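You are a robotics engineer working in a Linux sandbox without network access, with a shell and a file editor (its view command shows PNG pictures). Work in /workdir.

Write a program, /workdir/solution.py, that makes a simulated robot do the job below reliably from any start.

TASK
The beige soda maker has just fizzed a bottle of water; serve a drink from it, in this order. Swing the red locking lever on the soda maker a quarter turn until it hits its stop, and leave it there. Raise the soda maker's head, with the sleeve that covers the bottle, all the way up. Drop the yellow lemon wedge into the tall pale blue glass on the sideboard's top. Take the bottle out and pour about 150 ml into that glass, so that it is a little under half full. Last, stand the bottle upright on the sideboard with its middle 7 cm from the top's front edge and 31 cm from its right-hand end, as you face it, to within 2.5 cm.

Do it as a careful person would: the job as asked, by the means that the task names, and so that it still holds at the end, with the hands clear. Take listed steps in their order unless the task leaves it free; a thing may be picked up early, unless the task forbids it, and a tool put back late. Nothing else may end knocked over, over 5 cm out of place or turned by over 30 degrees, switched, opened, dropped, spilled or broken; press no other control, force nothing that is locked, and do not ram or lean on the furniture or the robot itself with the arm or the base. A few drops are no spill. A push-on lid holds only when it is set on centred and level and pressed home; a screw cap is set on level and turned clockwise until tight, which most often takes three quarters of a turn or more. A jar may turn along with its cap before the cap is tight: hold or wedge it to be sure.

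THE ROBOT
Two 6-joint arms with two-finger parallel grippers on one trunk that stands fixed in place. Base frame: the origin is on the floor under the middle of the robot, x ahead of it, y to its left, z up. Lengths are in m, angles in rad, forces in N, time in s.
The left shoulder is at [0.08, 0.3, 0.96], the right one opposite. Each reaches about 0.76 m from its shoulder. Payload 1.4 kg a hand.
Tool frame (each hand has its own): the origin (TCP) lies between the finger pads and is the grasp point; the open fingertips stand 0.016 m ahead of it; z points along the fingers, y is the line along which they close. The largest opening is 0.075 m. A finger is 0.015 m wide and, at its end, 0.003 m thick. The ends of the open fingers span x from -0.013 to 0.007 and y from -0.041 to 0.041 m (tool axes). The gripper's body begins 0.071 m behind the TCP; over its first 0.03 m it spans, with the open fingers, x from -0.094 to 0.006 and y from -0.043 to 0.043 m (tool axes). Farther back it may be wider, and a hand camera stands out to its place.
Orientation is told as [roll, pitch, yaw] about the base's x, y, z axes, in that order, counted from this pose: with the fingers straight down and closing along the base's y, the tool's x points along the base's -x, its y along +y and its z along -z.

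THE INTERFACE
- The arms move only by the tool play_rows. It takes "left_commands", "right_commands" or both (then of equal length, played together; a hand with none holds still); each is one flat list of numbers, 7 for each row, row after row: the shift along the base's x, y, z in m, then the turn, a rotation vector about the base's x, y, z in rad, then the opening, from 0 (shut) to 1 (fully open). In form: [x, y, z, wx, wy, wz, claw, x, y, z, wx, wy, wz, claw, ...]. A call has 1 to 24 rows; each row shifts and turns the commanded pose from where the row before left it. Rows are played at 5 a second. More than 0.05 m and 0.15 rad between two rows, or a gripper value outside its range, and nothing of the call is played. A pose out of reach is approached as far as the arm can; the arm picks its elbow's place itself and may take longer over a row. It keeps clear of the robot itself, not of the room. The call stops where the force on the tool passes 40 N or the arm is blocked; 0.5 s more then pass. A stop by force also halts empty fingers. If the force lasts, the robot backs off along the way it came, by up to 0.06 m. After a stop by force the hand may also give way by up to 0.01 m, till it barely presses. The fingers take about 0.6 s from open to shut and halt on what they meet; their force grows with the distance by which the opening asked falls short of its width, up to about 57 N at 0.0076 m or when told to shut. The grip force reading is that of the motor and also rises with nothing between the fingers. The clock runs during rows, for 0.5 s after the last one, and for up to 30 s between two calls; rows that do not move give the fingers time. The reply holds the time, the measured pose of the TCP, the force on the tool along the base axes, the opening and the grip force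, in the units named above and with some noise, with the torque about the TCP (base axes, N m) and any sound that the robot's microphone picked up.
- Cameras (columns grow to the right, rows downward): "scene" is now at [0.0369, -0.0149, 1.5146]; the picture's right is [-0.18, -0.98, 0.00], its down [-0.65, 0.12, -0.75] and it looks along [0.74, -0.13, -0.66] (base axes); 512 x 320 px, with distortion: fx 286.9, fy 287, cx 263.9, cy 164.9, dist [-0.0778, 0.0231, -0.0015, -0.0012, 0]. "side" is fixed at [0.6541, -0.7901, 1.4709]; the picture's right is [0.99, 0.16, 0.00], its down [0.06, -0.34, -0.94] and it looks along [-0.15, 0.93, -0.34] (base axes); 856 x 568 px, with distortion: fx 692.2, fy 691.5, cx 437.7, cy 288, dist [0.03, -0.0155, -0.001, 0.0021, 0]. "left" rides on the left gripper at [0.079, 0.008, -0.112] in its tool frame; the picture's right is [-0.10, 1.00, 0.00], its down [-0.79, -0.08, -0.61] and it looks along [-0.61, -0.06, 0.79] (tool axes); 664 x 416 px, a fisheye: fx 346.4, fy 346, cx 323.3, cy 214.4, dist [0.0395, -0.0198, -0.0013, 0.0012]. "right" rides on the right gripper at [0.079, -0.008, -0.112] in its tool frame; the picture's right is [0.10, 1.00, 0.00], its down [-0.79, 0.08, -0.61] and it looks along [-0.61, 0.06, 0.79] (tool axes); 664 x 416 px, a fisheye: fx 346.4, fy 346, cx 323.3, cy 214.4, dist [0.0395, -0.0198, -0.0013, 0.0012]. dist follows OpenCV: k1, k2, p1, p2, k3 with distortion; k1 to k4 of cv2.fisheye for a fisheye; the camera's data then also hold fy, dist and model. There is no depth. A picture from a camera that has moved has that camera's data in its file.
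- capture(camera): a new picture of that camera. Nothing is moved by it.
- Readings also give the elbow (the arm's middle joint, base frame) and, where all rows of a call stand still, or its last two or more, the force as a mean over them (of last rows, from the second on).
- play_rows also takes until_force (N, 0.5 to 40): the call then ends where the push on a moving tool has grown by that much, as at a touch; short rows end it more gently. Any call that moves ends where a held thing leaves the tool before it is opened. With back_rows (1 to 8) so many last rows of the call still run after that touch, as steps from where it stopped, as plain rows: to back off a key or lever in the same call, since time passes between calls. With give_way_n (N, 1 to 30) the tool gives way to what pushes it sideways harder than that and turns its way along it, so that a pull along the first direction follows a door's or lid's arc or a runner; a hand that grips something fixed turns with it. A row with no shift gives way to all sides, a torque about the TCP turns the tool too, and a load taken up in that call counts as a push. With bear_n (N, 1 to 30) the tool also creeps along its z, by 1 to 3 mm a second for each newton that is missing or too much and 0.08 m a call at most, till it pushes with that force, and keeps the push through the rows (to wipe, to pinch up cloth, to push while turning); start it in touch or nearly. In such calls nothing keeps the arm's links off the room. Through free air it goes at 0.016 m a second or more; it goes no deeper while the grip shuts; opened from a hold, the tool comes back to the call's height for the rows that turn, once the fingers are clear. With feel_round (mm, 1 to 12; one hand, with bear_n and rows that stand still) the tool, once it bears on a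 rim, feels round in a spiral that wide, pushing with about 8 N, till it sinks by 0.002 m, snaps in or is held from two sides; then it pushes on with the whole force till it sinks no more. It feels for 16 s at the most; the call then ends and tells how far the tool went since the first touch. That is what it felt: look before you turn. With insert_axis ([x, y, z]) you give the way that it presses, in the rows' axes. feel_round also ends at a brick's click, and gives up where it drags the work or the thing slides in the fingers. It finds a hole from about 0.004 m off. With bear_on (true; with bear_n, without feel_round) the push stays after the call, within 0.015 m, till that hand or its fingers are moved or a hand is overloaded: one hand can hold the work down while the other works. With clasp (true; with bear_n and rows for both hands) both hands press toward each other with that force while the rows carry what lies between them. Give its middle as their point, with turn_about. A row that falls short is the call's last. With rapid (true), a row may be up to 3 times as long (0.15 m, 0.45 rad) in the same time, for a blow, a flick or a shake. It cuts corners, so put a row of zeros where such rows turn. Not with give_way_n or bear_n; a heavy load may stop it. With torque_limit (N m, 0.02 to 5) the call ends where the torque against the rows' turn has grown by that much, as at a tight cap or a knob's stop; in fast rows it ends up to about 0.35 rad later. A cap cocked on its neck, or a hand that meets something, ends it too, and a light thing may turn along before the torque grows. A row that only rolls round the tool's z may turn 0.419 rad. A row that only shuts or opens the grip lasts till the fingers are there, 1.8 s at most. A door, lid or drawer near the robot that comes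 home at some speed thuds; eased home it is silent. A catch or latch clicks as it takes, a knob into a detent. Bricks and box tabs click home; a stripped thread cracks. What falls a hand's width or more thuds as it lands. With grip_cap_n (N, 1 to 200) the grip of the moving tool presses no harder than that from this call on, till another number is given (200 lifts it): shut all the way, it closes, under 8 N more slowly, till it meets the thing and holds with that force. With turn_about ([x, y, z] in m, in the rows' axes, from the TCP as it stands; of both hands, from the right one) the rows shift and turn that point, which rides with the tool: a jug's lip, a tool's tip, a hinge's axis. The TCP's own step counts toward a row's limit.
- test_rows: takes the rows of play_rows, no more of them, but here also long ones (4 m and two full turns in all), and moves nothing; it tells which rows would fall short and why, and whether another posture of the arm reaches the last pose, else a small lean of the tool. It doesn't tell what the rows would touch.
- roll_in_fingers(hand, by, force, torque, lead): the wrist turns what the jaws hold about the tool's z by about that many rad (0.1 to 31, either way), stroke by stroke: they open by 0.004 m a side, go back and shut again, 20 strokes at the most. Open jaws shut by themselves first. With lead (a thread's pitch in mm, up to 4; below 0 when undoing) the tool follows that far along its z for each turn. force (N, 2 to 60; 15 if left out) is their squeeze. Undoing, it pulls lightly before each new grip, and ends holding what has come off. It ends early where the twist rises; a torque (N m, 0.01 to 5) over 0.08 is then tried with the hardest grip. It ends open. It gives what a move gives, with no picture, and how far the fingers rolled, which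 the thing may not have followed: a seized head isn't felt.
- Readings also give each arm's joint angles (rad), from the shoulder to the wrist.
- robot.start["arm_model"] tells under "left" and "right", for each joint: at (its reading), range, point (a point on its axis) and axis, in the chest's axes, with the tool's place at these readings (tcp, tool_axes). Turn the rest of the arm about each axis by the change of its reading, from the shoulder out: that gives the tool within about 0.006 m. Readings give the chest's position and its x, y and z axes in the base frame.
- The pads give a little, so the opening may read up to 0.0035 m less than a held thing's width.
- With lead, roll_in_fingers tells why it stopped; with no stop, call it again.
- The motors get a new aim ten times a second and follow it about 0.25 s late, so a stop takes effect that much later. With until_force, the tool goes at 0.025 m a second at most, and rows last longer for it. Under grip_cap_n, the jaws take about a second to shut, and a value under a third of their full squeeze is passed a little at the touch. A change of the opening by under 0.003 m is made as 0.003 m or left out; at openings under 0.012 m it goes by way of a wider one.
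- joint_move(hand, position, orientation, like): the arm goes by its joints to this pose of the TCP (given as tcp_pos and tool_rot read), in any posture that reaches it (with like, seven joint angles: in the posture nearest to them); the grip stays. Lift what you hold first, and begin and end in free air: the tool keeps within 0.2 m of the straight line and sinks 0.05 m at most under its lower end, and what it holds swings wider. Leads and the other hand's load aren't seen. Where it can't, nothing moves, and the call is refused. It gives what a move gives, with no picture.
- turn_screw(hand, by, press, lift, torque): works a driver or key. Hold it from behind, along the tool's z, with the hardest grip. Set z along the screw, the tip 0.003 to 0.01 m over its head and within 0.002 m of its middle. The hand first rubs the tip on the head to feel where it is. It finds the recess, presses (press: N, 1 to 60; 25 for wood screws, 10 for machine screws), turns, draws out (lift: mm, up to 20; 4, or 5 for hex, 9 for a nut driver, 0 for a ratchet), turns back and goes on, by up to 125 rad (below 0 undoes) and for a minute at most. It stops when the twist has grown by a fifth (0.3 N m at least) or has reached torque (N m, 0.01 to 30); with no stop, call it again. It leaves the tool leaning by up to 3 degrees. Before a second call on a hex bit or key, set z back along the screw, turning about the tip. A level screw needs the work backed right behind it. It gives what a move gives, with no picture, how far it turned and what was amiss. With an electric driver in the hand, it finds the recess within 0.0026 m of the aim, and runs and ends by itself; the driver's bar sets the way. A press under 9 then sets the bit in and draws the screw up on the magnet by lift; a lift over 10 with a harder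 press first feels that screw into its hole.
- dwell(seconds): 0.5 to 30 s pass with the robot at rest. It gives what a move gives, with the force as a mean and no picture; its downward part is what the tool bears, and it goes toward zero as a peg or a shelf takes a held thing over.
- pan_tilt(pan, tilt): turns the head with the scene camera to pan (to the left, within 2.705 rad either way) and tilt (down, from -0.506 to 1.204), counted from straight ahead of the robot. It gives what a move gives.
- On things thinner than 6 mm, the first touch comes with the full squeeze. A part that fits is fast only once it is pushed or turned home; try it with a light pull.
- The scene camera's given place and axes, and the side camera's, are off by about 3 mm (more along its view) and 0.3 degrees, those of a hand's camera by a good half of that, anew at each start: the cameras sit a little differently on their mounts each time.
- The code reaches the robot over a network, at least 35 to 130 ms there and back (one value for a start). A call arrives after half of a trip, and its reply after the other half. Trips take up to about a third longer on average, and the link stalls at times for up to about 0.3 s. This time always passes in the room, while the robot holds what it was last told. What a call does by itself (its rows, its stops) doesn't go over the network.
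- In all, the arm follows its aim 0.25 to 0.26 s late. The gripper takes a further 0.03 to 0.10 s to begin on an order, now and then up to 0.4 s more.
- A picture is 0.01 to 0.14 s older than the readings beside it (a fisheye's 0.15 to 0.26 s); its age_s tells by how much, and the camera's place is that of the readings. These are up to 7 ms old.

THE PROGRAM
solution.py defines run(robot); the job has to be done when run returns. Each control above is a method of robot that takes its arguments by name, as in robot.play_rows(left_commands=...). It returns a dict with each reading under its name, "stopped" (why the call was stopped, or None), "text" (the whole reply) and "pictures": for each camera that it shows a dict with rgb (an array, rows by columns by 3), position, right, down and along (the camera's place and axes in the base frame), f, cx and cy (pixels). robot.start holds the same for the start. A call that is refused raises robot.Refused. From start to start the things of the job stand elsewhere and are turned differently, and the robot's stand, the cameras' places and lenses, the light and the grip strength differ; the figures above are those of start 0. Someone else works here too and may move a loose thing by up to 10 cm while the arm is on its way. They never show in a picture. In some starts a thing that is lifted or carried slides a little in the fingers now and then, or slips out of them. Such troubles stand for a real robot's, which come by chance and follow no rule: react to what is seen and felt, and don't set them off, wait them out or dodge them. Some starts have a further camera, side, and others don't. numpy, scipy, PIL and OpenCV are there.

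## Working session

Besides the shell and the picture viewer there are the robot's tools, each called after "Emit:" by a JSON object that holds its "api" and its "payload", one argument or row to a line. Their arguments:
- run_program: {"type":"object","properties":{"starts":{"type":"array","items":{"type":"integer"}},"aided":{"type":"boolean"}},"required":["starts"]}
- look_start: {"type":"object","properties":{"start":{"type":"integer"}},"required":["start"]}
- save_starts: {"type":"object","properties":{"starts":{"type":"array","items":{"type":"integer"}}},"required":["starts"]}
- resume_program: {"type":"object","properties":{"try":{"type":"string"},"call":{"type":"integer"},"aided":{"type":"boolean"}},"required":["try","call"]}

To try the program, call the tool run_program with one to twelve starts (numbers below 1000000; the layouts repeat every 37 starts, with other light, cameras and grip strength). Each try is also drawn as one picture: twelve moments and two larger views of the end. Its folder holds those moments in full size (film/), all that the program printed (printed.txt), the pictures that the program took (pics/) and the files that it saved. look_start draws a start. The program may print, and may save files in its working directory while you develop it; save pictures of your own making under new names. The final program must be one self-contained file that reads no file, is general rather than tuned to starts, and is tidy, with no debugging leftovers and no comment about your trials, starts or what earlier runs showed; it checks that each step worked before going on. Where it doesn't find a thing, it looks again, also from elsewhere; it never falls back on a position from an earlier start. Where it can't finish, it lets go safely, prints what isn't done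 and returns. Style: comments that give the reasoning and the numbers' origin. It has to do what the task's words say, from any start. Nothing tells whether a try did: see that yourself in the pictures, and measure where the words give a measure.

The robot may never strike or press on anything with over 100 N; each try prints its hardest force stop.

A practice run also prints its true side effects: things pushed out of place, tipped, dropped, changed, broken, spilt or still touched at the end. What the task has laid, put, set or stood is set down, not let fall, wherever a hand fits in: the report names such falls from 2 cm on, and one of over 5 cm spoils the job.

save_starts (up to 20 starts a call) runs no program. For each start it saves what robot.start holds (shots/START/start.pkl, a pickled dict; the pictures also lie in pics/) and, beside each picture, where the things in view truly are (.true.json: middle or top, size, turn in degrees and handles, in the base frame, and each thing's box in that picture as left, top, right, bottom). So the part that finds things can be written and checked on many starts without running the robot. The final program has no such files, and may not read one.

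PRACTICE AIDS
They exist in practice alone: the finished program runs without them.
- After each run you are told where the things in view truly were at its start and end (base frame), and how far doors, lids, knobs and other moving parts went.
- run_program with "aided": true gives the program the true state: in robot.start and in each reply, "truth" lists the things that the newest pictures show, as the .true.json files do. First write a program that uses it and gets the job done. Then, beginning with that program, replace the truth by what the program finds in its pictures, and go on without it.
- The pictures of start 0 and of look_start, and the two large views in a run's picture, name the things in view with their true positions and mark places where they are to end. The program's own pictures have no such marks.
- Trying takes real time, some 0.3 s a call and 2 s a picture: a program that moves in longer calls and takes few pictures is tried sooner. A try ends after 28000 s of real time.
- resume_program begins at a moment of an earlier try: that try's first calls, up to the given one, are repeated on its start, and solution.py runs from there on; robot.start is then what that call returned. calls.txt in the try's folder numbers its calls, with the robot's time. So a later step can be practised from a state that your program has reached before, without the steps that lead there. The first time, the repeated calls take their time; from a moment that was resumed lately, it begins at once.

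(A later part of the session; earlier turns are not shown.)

```bash
cd /workdir && wc -l src/*.py && cat src/80_bottle.py
```

```text
   245 src/10_geom.py
   274 src/20_vision.py
   117 src/25_things.py
   323 src/30_arm.py
   212 src/40_finding.py
   300 src/50_workplace.py
    95 src/55_top.py
   195 src/60_maker.py
   223 src/70_lemon.py
   290 src/80_bottle.py
    66 src/90_run.py
  2340 total


# ---------------------------------------------------------------- the bottle
# Its body is wider than the jaws open, so it is held by the neck, with the fingers pointing a little up.

GRIP_PITCH = deg(8)
MOUTH = np.array([-0.009, 0.0, 0.009])  # its mouth in the tool frame, with the fingers just above its cone
WANTED = 150.0                          # ml
GOAL = [0.07, 0.31, TOP]                # from the top's front edge and from its right-hand end
# While it tilts (degrees): how far its mouth is short of the glass's middle and above the rim, and the hand's turn.
# Turned round the neck, the lower finger slopes down to the glass, so that no water runs back along it.
# The more it is turned, the more the bottle's weight swivels it in the fingers.
POUR_PATH = np.array([[0, 0.12, 0.13, 0], [30, 0.07, 0.12, 0], [55, 0.03, 0.10, 4], [72, 0.018, 0.07, 12],
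                      [79, 0.014, 0.05, 12], [83, 0.013, 0.045, 12]])


class Grip:
    """How the bottle sits in the hand: its mouth shifted by x[:3] in the tool frame, and swivelled by x[3]."""

    def __init__(self, x=np.zeros(4)):
        self.slid, self.mouth = x[0], MOUTH + x[:3]
        self.axes = aim(0, GRIP_PITCH - x[3])  # the tool's, while the bottle is upright

    def place(self, points):
        """Points of the bottle, from its foot, in the tool frame."""
        return self.mouth + (points - BOTTLE_H * UP) @ self.axes

    def balls(self):
        heights, radii = np.array([0.03, 0.06, 0.09, 0.12, 0.15, 0.185, 0.215]), [0.042] * 5 + [0.028, 0.018]
        return np.c_[self.place(heights[:, None] * UP), radii]

    def standing(self, foot, yaw):
        """The hand's pose with the bottle upright on that spot."""
        R = about(2, yaw) @ self.axes
        return foot + BOTTLE_H * UP - R @ self.mouth, R

    def pouring(self, glass, yaw, hand, tilt):
        """The hand's pose when it has rolled to its left (hand 1) or right."""
        out = heading(yaw + hand * QUARTER)
        short, high, turned = (np.interp(np.degrees(tilt), POUR_PATH[:, 0], POUR_PATH[:, k]) for k in (1, 2, 3))
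        R = turn(tilt * np.cross(UP, out)) @ about(2, yaw + hand * deg(turned)) @ self.axes
        return glass - short * out + (RIM + high) * UP - R @ self.mouth, R


def is_on_pads(arm):
    """On the pads, the neck reads 0.0345 m wide. Behind them, where the fingers hold it badly, under 0.031 m."""
    return arm.gap() > 0.0325


def sight_grip(work, arm):
    """See how the bottle sits now. The neck leaves it some 0.017 m to slide, and it may swivel."""
    view, (p, R), last = arm.look(), arm.pose(), work.grip.place(0 * UP)

    def shape(x):
        return {name: p + Grip(x).place(solid) @ R.T for name, solid in {**BOTTLE, **NECK}.items()}

    depths = (-0.006, 0.001) if is_on_pads(arm) else (-0.024, -0.017)
    guesses = np.array(list(itertools.product((-0.002, 0.005, 0.012), [0], depths, deg(np.arange(-12, 37, 8)))))
    fits = [settle(view, shape, guess, guess * [1, 0, 1, 1], np.array([0.005, 0.002, 0.003, 0.07]), (5, 3, 1.8, 1.1))
            for guess in guesses]
    # From this close, the clear bottle's edges are faint. So nearness to the last grip counts, too.
    fit = max(fits, key=lambda fit: fit.score - np.linalg.norm(Grip(fit.x).place(0 * UP) - last))
    if fit.score > FAIR_FIT / 2:
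        work.grip = Grip(fit.x)
        arm.load = work.grip.balls()


def weight(work):
    return 0.0098 * (work.fill + 60) * UP  # the empty bottle weighs about 60 g


def room_with_bottle(work, arm, poses, blocks):
    return clearance(arm.side, poses, np.vstack([hand_balls(arm.side, 0.035), work.grip.balls()]), blocks).min()


def plan_pour(work, arm):
    """The side of the glass that the bottle comes from is the better one, as it is carried less far."""
    plans, start = [], arm.meant()[0] if work.bottle is None else work.bottle + BOTTLE_H * UP
    for off, hand in itertools.product(deg(np.arange(-50, 51, 10)), (1, -1)):
        yaw = bearing(arm.side, work.glass) + off
        poses = [work.grip.pouring(work.glass, yaw, hand, tilt) for tilt in deg([0, 15, 30, 45, 60, 75, 92])]
        cost = 0.3 * abs(off) + 0.4 * np.linalg.norm(poses[0][0] - start)
        plans.append(Plan(arm, 0.035, poses, cost, yaw=yaw, hand=hand))
    blocks, glass = work.blocks("bottle", "glass", "top"), [post(work.glass, GLASS_R, TOP, RIM)]
    return work.choose(plans, lambda plan: min(room_with_bottle(work, arm, plan.poses, blocks) - 0.01,
                                               room_with_bottle(work, arm, plan.poses[:4], glass)),
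                       wanted=0.012, least_spare=0.015)


def plan_stand(work, arm, foot):
    plans = [Plan(arm, FULL_GAP, [work.grip.standing(foot + up * UP, yaw) for up in (0, 0.04)], 0.3 * abs(off),
                  foot=foot, yaw=yaw)
             for off in deg(np.arange(-50, 51, 10)) for yaw in [bearing(arm.side, foot) + off]]
    blocks = work.blocks("bottle", "top")
    return work.choose(plans, lambda plan: min(
        room_with_bottle(work, arm, plan.poses, blocks),
        plan.gaps(blocks, [backed(plan.poses[0], by) for by in (0, 0.05, 0.1)]).min()), wanted=0.01, least_spare=0.012)


def plan_take(work):
    """Under the nozzle it has 0.007 m to rise, so it slides off the maker's base first, and not to the top's very edge.

    A hand that can also pour comes first."""
    foot, plans = work.bottle, []
    ends = [foot + 0.035 * UP] if foot[2] == TOP else [
        work.maker.place(-0.125 * heading(out) + (BASE_TOP + 0.012) * UP) for out in deg(np.arange(-45, 76, 15))]
    for arm in work.arms:
        then = plan_stand(work, arm, work.top.place(GOAL)) if is_poured(work) else plan_pour(work, arm)
        for off, end in itertools.product(deg(np.arange(-50, 51, 10)), ends):
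            yaw = bearing(arm.side, foot) + off
            free = foot + 0.01 * UP if foot[2] == TOP else foot - 0.033 * heading(yaw)
            cost = 0.3 * abs(off) + 0.05 * (1 + level(end - free) @ heading(yaw))
            cost += (then.cost if then else 2.5) + 4 * max(0.07 - work.top.local(end)[0], 0)
            plans.append(Plan(arm, FULL_GAP, [work.grip.standing(spot, yaw) for spot in (foot, free, end)], cost))
    blocks, above = work.blocks("bottle", "base", "top", "head"), work.maker.head_blocks()

    def room(plan):
        way_in, way_out = [backed(plan.poses[0], by) for by in (0, 0.03, 0.06, 0.1)], along(plan.poses, 0.02)
        return min(plan.gaps(blocks + above, way_in).min(), room_with_bottle(work, plan.arm, way_out, blocks),
                   gaps_to(above, way_out, hand_balls(plan.arm.side, 0.035)).min())

    return work.choose(plans, room, wanted=0.008, least_spare=0.012)


def take_bottle(work):
    if work.fill is None:
        work.fill = work.look_for("the water in the bottle", lambda view: bottle_holds(view, work.bottle))
    work.grip = Grip()
    plan = plan_take(work)
    if not plan:
        raise Trouble("no hand gets at the bottle")
    arm, heavy = plan.arm, weight(work)
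    work.approach(plan)
    arm.set_gap(0, grip_cap_n=200)
    if not -0.004 < arm.gap() - 2 * NECK_R < 0.008:  # a little low, the fingers meet the cone
        raise Trouble("the fingers missed the bottle's neck")
    # The soft arm is told to bear the weight, and somewhat more against its own friction.
    arm.holds, arm.load, arm.push_at = "bottle", work.grip.balls(), work.grip.place(0.08 * UP)
    arm.goal, work.bottle = arm.read(), None
    offset, rows = arm.meant()[0] - plan.poses[0][0], []
    for (p, R), speed, share in zip(plan.poses, (0.03, 0.04, 0.06), (0.89, 1.07, 1.22)):
        rows += arm.rows_through([(p + offset, R)], speed, share * heavy)
    arm.play(rows)


def tilt_to(work, plan, tilt, push=None):
    plan.arm.carry([work.grip.pouring(work.glass, plan.yaw, plan.hand, tilt)], push)


def watch_glass(work, arm):
    """The ml in the glass, or None if no water shows. The same picture keeps the bottle's mouth over the glass."""
    view = arm.look()
    fit = slight_error(view, moved(GLASS, work.glass))
    if fit.score < FAIR_FIT:
        raise Trouble("the glass went out of sight")
    arm.learn(view, fit.x)
    return water_in(view, work.glass)


def let_run(work, plan, tilt, onset, most):
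    """Tilt on until the water in the glass, with what is still to come, makes the amount. Returns the last tilt.

    By the bottle's shape, a degree lets out some 33 ml, over about 2.5 s. The tilt is known only to a degree
    or so, so it grows slowly, and what is seen in the glass tells when to stop."""
    then, before, waited = 0.0, None, 0
    for _ in range(25):
        tilt_to(work, plan, tilt)
        ml, now = watch_glass(work, plan.arm), plan.arm.readings["time_s"]
        if ml:
            work.poured, rate = ml, np.clip((ml - before) / (now - then), 0, 30) if before else 15
            if ml + 12 + 0.5 * rate > WANTED:  # some 12 ml follow while the bottle tilts back
                break
            if ml + 2.5 * rate < WANTED:
                tilt += deg(0.6)
        elif tilt < most:
            tilt = min(tilt + deg(1.5 if tilt < onset else 0.7), most)
        elif (waited := waited + 1) > 2:
            break
        then, before = now, ml
    return tilt


def pour(work, plan):
    arm, full = plan.arm, work.fill + work.poured
    onset, most = tilt_that_leaves(work.fill) + deg(0.5), tilt_that_leaves(full - WANTED) + deg(2)
    steps = [tilt for tilt in deg([30, 55]) if tilt < onset - deg(20)]
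    try:
        for tilt in steps + [onset - deg(14)]:
            tilt_to(work, plan, tilt)
        work.fix_by_glass(arm, FAR_OFF)
        sight_grip(work, arm)
        if needs_new_grip(work, arm, 0.009):
            raise Trouble("the bottle slid in the fingers")
        tilt_to(work, plan, onset - deg(7))
        arm.trim(0.005, 2)
        tilt = onset - deg(2)
        # Each round ends with a look at still water. If none shows yet, the bottle tilts less than the hand.
        for further in deg([0, 2, 4, 6]):
            tilt = let_run(work, plan, tilt, onset, most + further)
            tilt_to(work, plan, tilt - deg(8))
            arm.robot.dwell(seconds=0.7)
            work.poured = watch_glass(work, arm) or work.poured
            if work.poured > WANTED - 15:
                break
            tilt -= deg(0.3)
    finally:
        work.fill = full - work.poured
        if not arm.has_lost_it():
            for tilt in steps[::-1] + [0]:
                tilt_to(work, plan, tilt, 1.25 * weight(work))
    if not work.poured:
        raise Hopeless("no water shows in the glass")
    if not is_poured(work):
        raise Trouble("too little water shows in the glass")


def stand_bottle(work, plan):
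    arm, work.plan = plan.arm, plan
    work.travel(arm, plan.poses[1])
    work.fix(arm, FAR_OFF)
    sight_grip(work, arm)
    p, R = work.grip.standing(plan.foot, plan.yaw)
    arm.carry([(p + 0.018 * UP, R)])
    arm.trim(0.006, 2)
    work.fix(arm)
    # With the push taken off, the bottle's own weight sets it down. With nothing under it, it sinks by 0.02 m.
    down, bearing_it = (p - 0.002 * UP, R), arm.push
    arm.play([row for push in (bearing_it, 1.5 * UP, -0.5 * UP) for row in arm.rows_through([down], 0.04, push)]
             + [STILL])
    if arm.miss()[0][2] > 0.011:
        arm.carry([plan.poses[1]], bearing_it)
        raise Trouble("the bottle doesn't meet the top")
    p, R = arm.pose()
    work.bottle = (p + R @ work.grip.place(0 * UP)) * [1, 1, 0] + TOP * UP
    arm.let_go(FULL_GAP)
    arm.follow([(p - 0.1 * level(R[:, 2]) + 0.02 * UP, R)], 0.1, push=0 * UP)
    work.park(arm)
    work.locate_bottle()


def plan_stand_aside(work, arm, for_other=True):
    """A place to stand the bottle for the while, apart from where it is to end, and in reach of the other hand."""
    spots = [work.top.place([a, b, TOP]) for a in (0.06, 0.09, 0.12) for b in np.arange(0.08, 0.7, 0.03)]
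    blocks, hands, pairs = work.blocks("top"), [arm, work.other(arm) if for_other else arm], []
    for foot in spots:
        if np.linalg.norm(foot - work.top.place(GOAL)) > 0.055 and distance_to(blocks, foot + 0.01 * UP) > 0.06:
            pairs.append([plan_stand(work, hand, foot) for hand in hands])
    return min(filter(all, pairs), key=lambda pair: pair[0].cost + pair[1].cost, default=[None])[0]


def is_poured(work):
    return work.poured > WANTED - 25


def needs_new_grip(work, arm, leeway):
    """Held by its lip or behind the pads, it may break out when tilted. If no grip lasts, that is risked."""
    is_poor = work.grip.slid > leeway or not is_on_pads(arm)
    work.slides += is_poor
    return is_poor and work.slides < 4


def pour_drink(work):
    if not work.holder("bottle"):
        take_bottle(work)
    arm = work.holder("bottle")
    plan = work.plan = plan_pour(work, arm)
    if plan:
        work.travel(arm, plan.poses[0])
        sight_grip(work, arm)
        if not needs_new_grip(work, arm, 0.006):
            return pour(work, plan)
    aside = plan_stand_aside(work, arm, for_other=not plan)
    if not aside:
        raise Trouble("the bottle can't be brought to the glass")
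    stand_bottle(work, aside)


def is_in_place(work):
    """Of the 0.025 m allowed, 0.009 m are kept back for the errors in seeing the bottle and the top's corner."""
    return work.bottle is not None and np.linalg.norm(work.bottle - work.top.place(GOAL)) < 0.016


def put_bottle_in_place(work):
    if not work.holder("bottle"):
        take_bottle(work)
    arm = work.holder("bottle")
    plan = plan_stand(work, arm, work.top.place(GOAL)) or plan_stand_aside(work, arm)
    if not plan:
        raise Trouble("the bottle can't be brought to its place")
    stand_bottle(work, plan)
```

```bash
cd /workdir && cat src/25_things.py src/40_finding.py; cat dev/show.py; python3 dev/show.py 053_start462 "37,38,39,40,41,42,43,44,45" 3 0.8
```

```text
# ---------------------------------------------------------------- the things
# Their sizes were measured in calibrated pictures. Where they stand is always seen anew.

TOP = 0.86  # height of the sideboard's top
# The maker's frame: origin under the nozzle, a toward its back, b to its left, z from the floor.
PIVOT = np.array([0.050, -0.058, 1.185])  # the lever's shaft, at half height of its red flag
HEAD_TRAVEL = 0.135
TAB_UNDERSIDE = 1.1227
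BASE_TOP = 0.874
MAKER_BODY = {
    "base": rounded_box((-0.0705, 0.160), (-0.065, 0.065), (TOP, BASE_TOP), 0.04, 0.003),
    "column": rounded_box((0.0594, 0.1557), (-0.0502, 0.0502), (BASE_TOP, 1.30), 0.0285, 0.0065),
    "rail": rounded_box((0.0577, 0.0604), (-0.0113, 0.0113), (1.09, 1.2895))}
MAKER_HEAD = {
    "head": rounded_box((-0.0493, 0.0562), (-0.04, 0.04), (1.1124, 1.1553), 0.025, 0.0095),
    "tab": rounded_box((-0.0746, -0.0483), (-0.025, 0.025), (TAB_UNDERSIDE, 1.1326), 0.002, 0.002),
    "collar": lathe((0.0233, 1.1042), (0.0233, 1.1134))}
FLAG = rounded_box((-0.0038, 0.0038), (-0.0305, 0.018), (-0.012, 0.012), 0.002, 0.002)
LATCH_TOP, HEAD_UNDERSIDE = 1.168, 1.1124
# The bottle, from its foot up: body, cone and neck.
BOTTLE_R, NECK_R, SHOULDER_H, NECK_H, BOTTLE_H = 0.04, 0.0165, 0.1575, 0.213, 0.23
BOTTLE = {"clear bottle": lathe((BOTTLE_R, 0), (BOTTLE_R, SHOULDER_H), (NECK_R, NECK_H))}
NECK = {"clear neck": lathe((NECK_R, NECK_H), (NECK_R, BOTTLE_H)),
        "clear ring": lathe((0.021, NECK_H - 0.0017), (0.021, NECK_H - 0.0003))}
GLASS_R, RIM, GLASS_FLOOR = 0.036, TOP + 0.13, TOP + 0.008
GLASS = {"clear glass": lathe((0.0317, TOP), (GLASS_R, RIM)),
         "clear glass, outer rim": lathe((GLASS_R, RIM - 3e-4), (GLASS_R, RIM)),
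         "clear glass, inner rim": lathe((0.0337, RIM - 3e-4), (0.0337, RIM))}
GLASS_INSIDE = {"clear inside": lathe((0.0287, GLASS_FLOOR), (0.0335, RIM))}  # from close by, this shows as well
LEMON = rounded_box((-0.021, 0.021), (-0.006, 0.006), (TOP, TOP + 0.014), 0.0055)
LEMON_Z = TOP + 0.007
FILTER = {"tank": lathe((0.0676, 0.142), (0.0747, 0.36)), "ring": lathe((0.078, 0.257), (0.078, 0.263))}  # on legs
SLAB, TOP_DEPTH = 0.02, 0.5  # the thickness of the sideboard's top, and from its front edge to the wall


def moved(solids, place):
    return {name: place + solid for name, solid in solids.items()}


def glass_inside(z):
    """The glass's inner radius at that height."""
    return np.interp(z, [GLASS_FLOOR, RIM], [0.0287, 0.0335])


def glass_holds(z):
    """The ml in the glass with the water at that height: a cone's frustum, less 5 ml for the wedge."""
    r0, r = glass_inside(GLASS_FLOOR), glass_inside(z)
    return 1e6 * np.pi / 3 * (z - GLASS_FLOOR) * (r0 * r0 + r0 * r + r * r) - 5


def tilt_that_leaves(ml):
    """The bottle's tilt at which so much lies under its lip, summed over slices of its inside."""
    z, x = np.arange(0.004, BOTTLE_H, 0.001)[:, None], np.arange(-BOTTLE_R, BOTTLE_R, 0.0005)
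    lip = NECK_R - 0.0025
    r = np.interp(z, [SHOULDER_H, NECK_H], [BOTTLE_R - 0.001, lip])
    cells = np.sqrt(np.maximum(r * r - x * x, 0))  # twice this in m, by 1 by 0.5 mm, is this in ml
    tilts = deg(np.arange(100, 39, -1.0))
    return np.interp(ml, [cells[(z - BOTTLE_H) * np.cos(t) < (x - lip) * np.sin(t)].sum() for t in tilts], tilts)


class Frame:
    """Where a thing stands and which way it faces."""

    def __init__(self, x, y, yaw=0.0):
        self.origin, self.yaw = np.array([x, y, 0.0]), yaw

    def place(self, local):
        return self.origin + np.asarray(local) @ about(2, self.yaw).T

    def local(self, point):
        return (np.asarray(point) - self.origin) @ about(2, self.yaw)


class Maker(Frame):
    def __init__(self, x, y, yaw, lever=0.0, lift=0.0):
        super().__init__(x, y, yaw)
        self.lever, self.lift = lever, lift

    def solids(self, bottle=True):
        parts = {**MAKER_BODY, **moved(MAKER_HEAD, self.lift * UP), "flag": PIVOT + FLAG @ about(2, self.lever).T,
                 **(moved(BOTTLE, BASE_TOP * UP) if bottle else {})}
        return {name: self.place(solid) for name, solid in parts.items()}

    def changed(self, **numbers):
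        x, y, _ = self.origin
        return Maker(**{"x": x, "y": y, "yaw": self.yaw, "lever": self.lever, "lift": self.lift, **numbers})

    def body_blocks(self):
        return [block(self.place([0.045, 0, 0]), self.yaw, 0.115, 0.065, TOP, BASE_TOP, 0.04),
                block(self.place([0.107, 0, 0]), self.yaw, 0.05, 0.05, TOP, 1.30, 0.028),
                block(self.place([0.075, -0.055, 0]), self.yaw, 0.032, 0.014, 1.14, 1.153)]  # the lever's bracket

    def head_blocks(self):
        """Head, collar, fizz button, nozzle and, last, the tab."""
        z = self.lift
        return [block(self.place([0.003, 0, 0]), self.yaw, 0.053, 0.04, 1.119 + z, 1.148 + z, 0.025),
                block(self.place([0.003, 0, 0]), self.yaw, 0.048, 0.035, HEAD_UNDERSIDE + z, 1.156 + z, 0.02),
                post(self.origin, 0.0233, 1.104 + z, 1.12 + z),
                post(self.place([0.005, 0, 0]), 0.022, 1.15 + z, 1.164 + z),
                post(self.origin, 0.003, 0.976 + z, 1.11 + z),
                block(self.place([-0.06, 0, 0]), self.yaw, 0.015, 0.025, TAB_UNDERSIDE + z, 1.133 + z)]

    def lever_blocks(self):
        """The red flag and the steel latch under it."""
        yaw = self.yaw + self.lever
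        pivot, left = self.place(PIVOT), heading(yaw + np.pi / 2)
        return [block(pivot - 0.006 * left, yaw, 0.004, 0.0245, 1.173, 1.197),
                block(pivot + 0.017 * left, yaw, 0.005, 0.023, 1.156, LATCH_TOP)]


def bottle_blocks(foot):
    z = foot[2]
    return [post(foot, BOTTLE_R, z, z + 0.172), post(foot, 0.034, z, z + 0.192), post(foot, 0.026, z, z + NECK_H),
            post(foot, NECK_R, z, z + BOTTLE_H)]


# ---------------------------------------------------------------- finding things

HEAD_CAMERA_ERROR = np.repeat([0.003, deg(0.3)], 3)  # as the robot's description gives it
# Outlines that fit score 0.6 to 0.85; laid over something else they score under 0.55.
GOOD_FIT = 0.56
FAIR_FIT = 0.5  # enough for a thing that is known to be there, and is partly faint or hidden


def edge_match(view, solids, parts=None):
    """How well the outline of the solids, or of some of them, lies on the picture's edges as it stands (0 to 1)."""
    line = Outline(view, solids, 3.0)
    u, v = np.round(line.pixels).astype(int).T
    match = view.edges()[line.kinds, v, u][np.isin(line.names, list(parts or solids))]
    return float(match.sum() / (len(match) + 8))


def is_red(view):
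    """The flag's pixels. Wood has as much green as lies midway between its red and blue; the flag has far less."""
    return (view.tones[..., 2] < -0.4) & (view.tones[..., 1] > 1.2)


def is_yellow(view):
    """The lemon's pixels: they have far more green than wood has, and less blue."""
    return (view.tones[..., 2] > 0.38) & (view.tones[..., 1] > 1.5)


def find_maker(view):
    """The maker and the camera's error, or None. The red flag tells about where it is, the outline the rest."""
    guesses = []
    for blob in view.blobs(is_red(view), 10)[:5]:
        flag = view.on_level(blob.mean(0), PIVOT[2])
        if np.hypot(*flag[:2]) < 1.2 and view.ray(blob.mean(0))[2] < 0:
            for yaw in np.arctan2(flag[1], flag[0]) + deg(np.arange(-80, 81, 8)):
                x = np.r_[(flag - about(2, yaw) @ (PIVOT + FLAG.mean(0)))[:2], yaw]
                guesses.append((edge_match(view, Maker(*x).solids()), np.r_[x, np.zeros(6)]))
    fits = [settle(view, lambda x: as_seen(Maker(*x[:3]).solids(), view.eye, x[3:]), guess, guess,
                   np.r_[0.02, 0.02, 0.15, HEAD_CAMERA_ERROR])
            for _, guess in sorted(guesses, key=lambda guess: -guess[0])[:3]]
    best = max(fits, key=lambda fit: fit.score, default=Fit(None))
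    return (Maker(*best.x[:3]), best.x[3:]) if best.score > GOOD_FIT else None


def find_top(view, maker):
    """The top's front right corner, facing as the top does, or None. It lies where the wood's colour ends."""
    def tones_at(frame, a, b, z):
        pixels = view.pixel(frame.place(np.stack(np.broadcast_arrays(a[:, None], b, z), -1)))
        return view.sample(pixels)[..., 1], view.shows(pixels)

    def first_end(tones, seen):
        """Along the first axis: the index at which the wood ends in most columns, and the share of these."""
        wood, both = np.abs(tones - colour) < 0.55, seen[:-4] & seen[4:]
        on_top = np.logical_and.accumulate((wood & seen).sum(1) >= 0.15 * seen.sum(1))  # the floor is of wood, too
        ends = on_top[:-4] * (wood[:-4] & ~wood[4:] & both).sum(1) / (both.sum(1) + 15)
        near = np.nonzero((ends > 0.6 * ends.max()) & (np.abs(np.arange(len(ends)) - ends.argmax()) < 4))[0]
        return np.average(near, weights=ends[near]) + 2 if len(near) else 0, ends.max()

    tones, seen = tones_at(maker, np.arange(-0.17, -0.08, 0.01), np.arange(-0.15, 0.35, 0.01), TOP)
    if not seen.any():
        return None
    colour, step, fronts = np.median(tones[seen]), 0.003, []
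    # The slab's front face is of the same wood, so that the colour ends at its lower edge.
    for turned in deg(np.arange(-30, 30.1, 1.0)):
        frame = Frame(*maker.origin[:2], maker.yaw + turned)
        k, share = first_end(*tones_at(frame, np.arange(-0.1, -0.5, -step), np.arange(-0.2, 0.6, 0.008), TOP - SLAB))
        fronts.append((share, turned, -0.1 - k * step))
    share, turned, front = np.transpose(fronts)
    weights = np.maximum(share - 0.8 * share.max(), 1e-9)
    frame = Frame(*maker.origin[:2], maker.yaw + np.average(turned, weights=weights))
    front = np.average(front, weights=weights)
    tones, seen = tones_at(frame, front + np.arange(0.03, 0.47, 0.004), np.arange(-0.08, -0.8, -step), TOP)
    k, end_share = first_end(tones.T, seen.T)
    if min(share.max(), end_share) < 0.3:
        return None
    end = -0.08 - k * step
    end += max(end - frame.local(view.eye)[1], 0) * SLAB / (view.eye[2] - TOP)  # from beyond, the end's face shows too
    return Frame(*frame.place([front, end, 0])[:2], frame.yaw)


def find_glass(view, spots):
    """The glass's foot, sought at these spots, or None. It is bluer than whatever is seen on either side of it."""
    across = np.cross(UP, unit((spots - view.eye) * [1, 1, 0]))
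    offsets = GLASS_R * np.array([-1.35, -0.55, 0, 0.55, 1.35])
    heights = TOP + np.arange(0.015, 0.13, 0.015)
    pixels = view.pixel(spots[:, None, None] + heights[:, None, None] * UP + offsets[:, None] * across[:, None, None])
    warmth = view.sample(pixels.reshape(len(spots), -1, 2))[..., 1].reshape(pixels.shape[:-1])
    step = np.clip(warmth[..., [0, 4]].min(-1) - warmth[..., 1:4].max(-1), -0.2, 0.3)
    bluer = (step * view.shows(pixels).all(-1)).mean(1)
    fits = [Fit(None)]
    while bluer.max() > 0.05 and len(fits) < 4:
        guess = spots[bluer.argmax(), :2]
        bluer[np.linalg.norm(spots[:, :2] - guess, axis=1) < 0.04] = 0
        fits.append(settle(view, lambda x: moved(GLASS, np.r_[x, 0]), guess, guess, np.full(2, 0.02), spacing=2.0))
    best = max(fits, key=lambda fit: fit.score)
    return np.r_[best.x, 0] if best.score > GOOD_FIT else None


def floor_colours(view, glass):
    """How warm the colour is at spots on the glass's floor. A wedge makes some of them warmer by 0.15 to 0.5."""
    steps = np.arange(-0.022, 0.023, 0.002)
    spots = [[x, y, GLASS_FLOOR + 0.002] for x in steps for y in steps if np.hypot(x, y) < 0.022]
    return view.sample(view.pixel(glass + spots)[None])[0, :, 1]


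def find_lemon(view, may_lie_at):
    """The wedge as it lies on the top, or None: a yellow patch of its size, turned as the patch is drawn out."""
    def patch_of(frame):
        solid = frame.place(LEMON)
        m = cv2.moments(view.pixel(solid[view.rim(solid)]).astype(np.float32))
        return m["m00"], np.array([[m["m10"], m["m01"]], [m["mu20"] - m["mu02"], 2 * m["mu11"]]]) / m["m00"]

    for blob in view.blobs(is_yellow(view), 12):
        middle, spread = blob.mean(0), np.cov(blob.T)
        spot = view.on_level(middle, LEMON_Z)
        if view.ray(middle)[2] > -0.05 or not may_lie_at(spot):
            continue
        drawn_out = [spread[0, 0] - spread[1, 1], 2 * spread[0, 1]]
        frame = min((Frame(*spot[:2], yaw) for yaw in deg(np.arange(0, 180, 4))),
                    key=lambda frame: np.linalg.norm(patch_of(frame)[1][1] - drawn_out))
        area, (centre, _) = patch_of(frame)
        if 0.45 < len(blob) / area < 2.2:
            return Frame(*(2 * spot - view.on_level(centre, LEMON_Z))[:2], frame.yaw)
    return None


# The maker's moving parts: their solids, and the values that they may take.
MOVING = {"lever": (["flag"], deg(np.arange(0, 91, 3))), "lift": (list(MAKER_HEAD), np.arange(0, 0.136, 0.003))}


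def fit_moving(view, maker, name, shift, twist):
    """Fit the camera's error and, as a seventh number, the maker's lever or lift. It may not be as expected."""
    parts, values = MOVING[name]
    spread, fits = np.r_[np.repeat([shift, twist], 3) / 2, 3 * values[1]], []

    def shape(x):
        return as_seen(maker.changed(**{name: x[6]}).solids(), view.eye, x)

    for left_out in ([], parts):
        error = camera_error(view, {k: v for k, v in maker.solids().items() if k not in left_out}, shift, twist).x
        match = np.array([edge_match(view, shape(np.r_[error, value]), parts) for value in values])
        peaks = sorted(np.nonzero(match == maximum_filter(match, 3))[0], key=lambda k: -match[k])[:3]
        fits += [settle(view, shape, guess, guess, spread) for guess in (np.r_[error, values[k]] for k in peaks)]
        best = max(fits, key=lambda fit: fit.score + fit.part(parts[0]))
        if best.score > GOOD_FIT and abs(best.x[6] - getattr(maker, name)) < 2 * values[1]:
            break
    return best


def find_near(view, solids, foot, within):
    """The foot of a round thing that stands about there, or None."""
    reach = int(within * view.f / np.linalg.norm(foot + 0.1 * UP - view.eye)) + 4
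    steps = within / 2 * np.array(list(itertools.product((0, -1, 1), repeat=2)))
    fit = seek(view, lambda x: moved(solids, np.r_[x, foot[2]]), foot[:2] + steps, np.full(2, within), reach)
    is_there = fit.score > GOOD_FIT and np.linalg.norm(fit.x - foot[:2]) < 1.3 * within
    return np.r_[fit.x, foot[2]] if is_there else None


def under_neck(view, foot):
    """The spot under the neck of a bottle found there. Half on the maker's base, it leans by 11 degrees."""
    def placed(x, points):
        """With its middle at x[:2], leaning by x[2:] about x and y, and with the rim of its foot on the top."""
        rise = BOTTLE_H / 2 + BOTTLE_R * np.linalg.norm(x[2:])
        return np.r_[x[:2], foot[2] + rise] + (points - BOTTLE_H / 2 * UP) @ turn(np.r_[x[2:], 0]).T

    def fit(lean, shift):
        guess = np.r_[foot[:2] + shift * np.cross(lean, UP)[:2], lean[:2]]
        return settle(view, lambda x: {name: placed(x, solid) for name, solid in BOTTLE.items()}, guess, guess,
                      np.r_[0.02, 0.02, [0.002 + 0.2 * np.linalg.norm(lean)] * 2])

    best = max((fit(deg(11) * heading(way), shift) for way in deg(np.arange(0, 360, 45)) for shift in (0, 0.1)),
               key=lambda fit: fit.score)
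    if best.score < fit(0 * UP, 0).score + 0.05:
        return foot
    return np.r_[placed(best.x, NECK_H * UP)[:2], foot[2]]


def unrolled(view, axis, radii, heights):
    """The brightness on a round wall, by height and by angle from its point nearest the camera; those angles."""
    angles = deg(np.arange(-180, 180, 3))
    around = np.array([heading(azimuth(view.eye - axis) + angle) for angle in angles])
    pixels = view.pixel(axis * [1, 1, 0] + np.multiply.outer(radii + 0 * heights, around) + heights[:, None, None] * UP)
    return np.where(view.shows(pixels), view.sample(pixels)[..., 0], np.nan), np.abs(angles)


def bottle_holds(view, foot):
    """The ml in the standing bottle, or None. It looks some 9% brighter below the water's line than above it.

    Shadows on its floor show through the wall as well, but their edges are soft, and so count for less."""
    heights = foot[2] + np.arange(0.024, SHOULDER_H + 0.005, 0.001)
    wall, angles = unrolled(view, foot, BOTTLE_R - 0.001, heights)
    wall = wall[:, angles < deg(55)]
    step = np.nan_to_num(np.clip(wall[:-6] - wall[6:], -0.1, 0.1)).mean(1)
    sharp = step[7:-7] - (np.maximum(step[:-14], 0) + np.maximum(step[14:], 0)) / 2
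    if sharp.max() < 0.03 or np.isnan(wall).mean() > 0.1:
        return None
    peak = (sharp > 0.7 * sharp.max()) & (np.abs(np.arange(len(sharp)) - sharp.argmax()) < 6)
    return 1e6 * np.pi * (BOTTLE_R - 0.001) ** 2 * (heights[10:-10][peak].mean() - foot[2] - 0.002)


def water_in(view, glass):
    """The ml in the glass, or None. The water's edge is a dark line on both walls, with brighter water under it.

    The wedge hides it below 0.035 m. Edges seen through the empty glass score under 0.02, water over 0.026."""
    heights = np.arange(TOP + 0.025, RIM - 0.02, 0.0005)
    wall, angles = unrolled(view, glass, glass_inside(heights), heights)
    wall = gaussian_filter(wall, (1.6, 1.5), mode=("nearest", "wrap"))
    under, at, over = wall[:-14], wall[7:-7], wall[14:]
    step = np.nan_to_num(np.clip(under - at, -0.04, 0.04))
    line = np.nan_to_num(np.clip(np.minimum(under, over) - at, -0.03, 0.03))
    far = line[:, angles > deg(115)].mean(1)  # seen through the water, the far line lies 1 to 3 mm lower
    score = (step + line)[:, angles < deg(55)].mean(1) + np.max([np.roll(far, k) for k in (2, 4, 6)], 0)
    score[heights[7:-7] < TOP + 0.035] = 0
    return glass_holds(heights[7:-7][score.argmax()]) if score.max() > 0.023 else None
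import sys,glob,pickle
sys.path[:0]=['/workdir','/workdir/dev']
from mont import *
from geo import *
def show(files,cols=3,scale=0.8,out='/workdir/v/a.png'):
    ims=[];L=[]
    for f in files:
        c=pickle.load(open(f,'rb'));im=c['cam']['rgb'][:,:,::-1].copy()
        if c['name'] in('left','right'): im=im[::-1,::-1].copy()
        if im.shape[1]!=664: im=cv2.resize(im,(664,int(664*im.shape[0]/im.shape[1])))
        ims.append(im);L.append(f.split('/')[-1][3:-4])
    mont(ims,cols,out,scale,L)
if __name__=='__main__':
    d=glob.glob(f'/workdir/runs/{sys.argv[1]}*')[0];fs=sorted(glob.glob(d+'/cap*.pkl'))
    if len(sys.argv)>2 and sys.argv[2]!='all': fs=[f for f in fs if int(f.split('/')[-1][3:].split('_')[0]) in eval(sys.argv[2]+',')] 
    show(fs,int(sys.argv[3]) if len(sys.argv)>3 else 3,float(sys.argv[4]) if len(sys.argv)>4 else 0.8)
```

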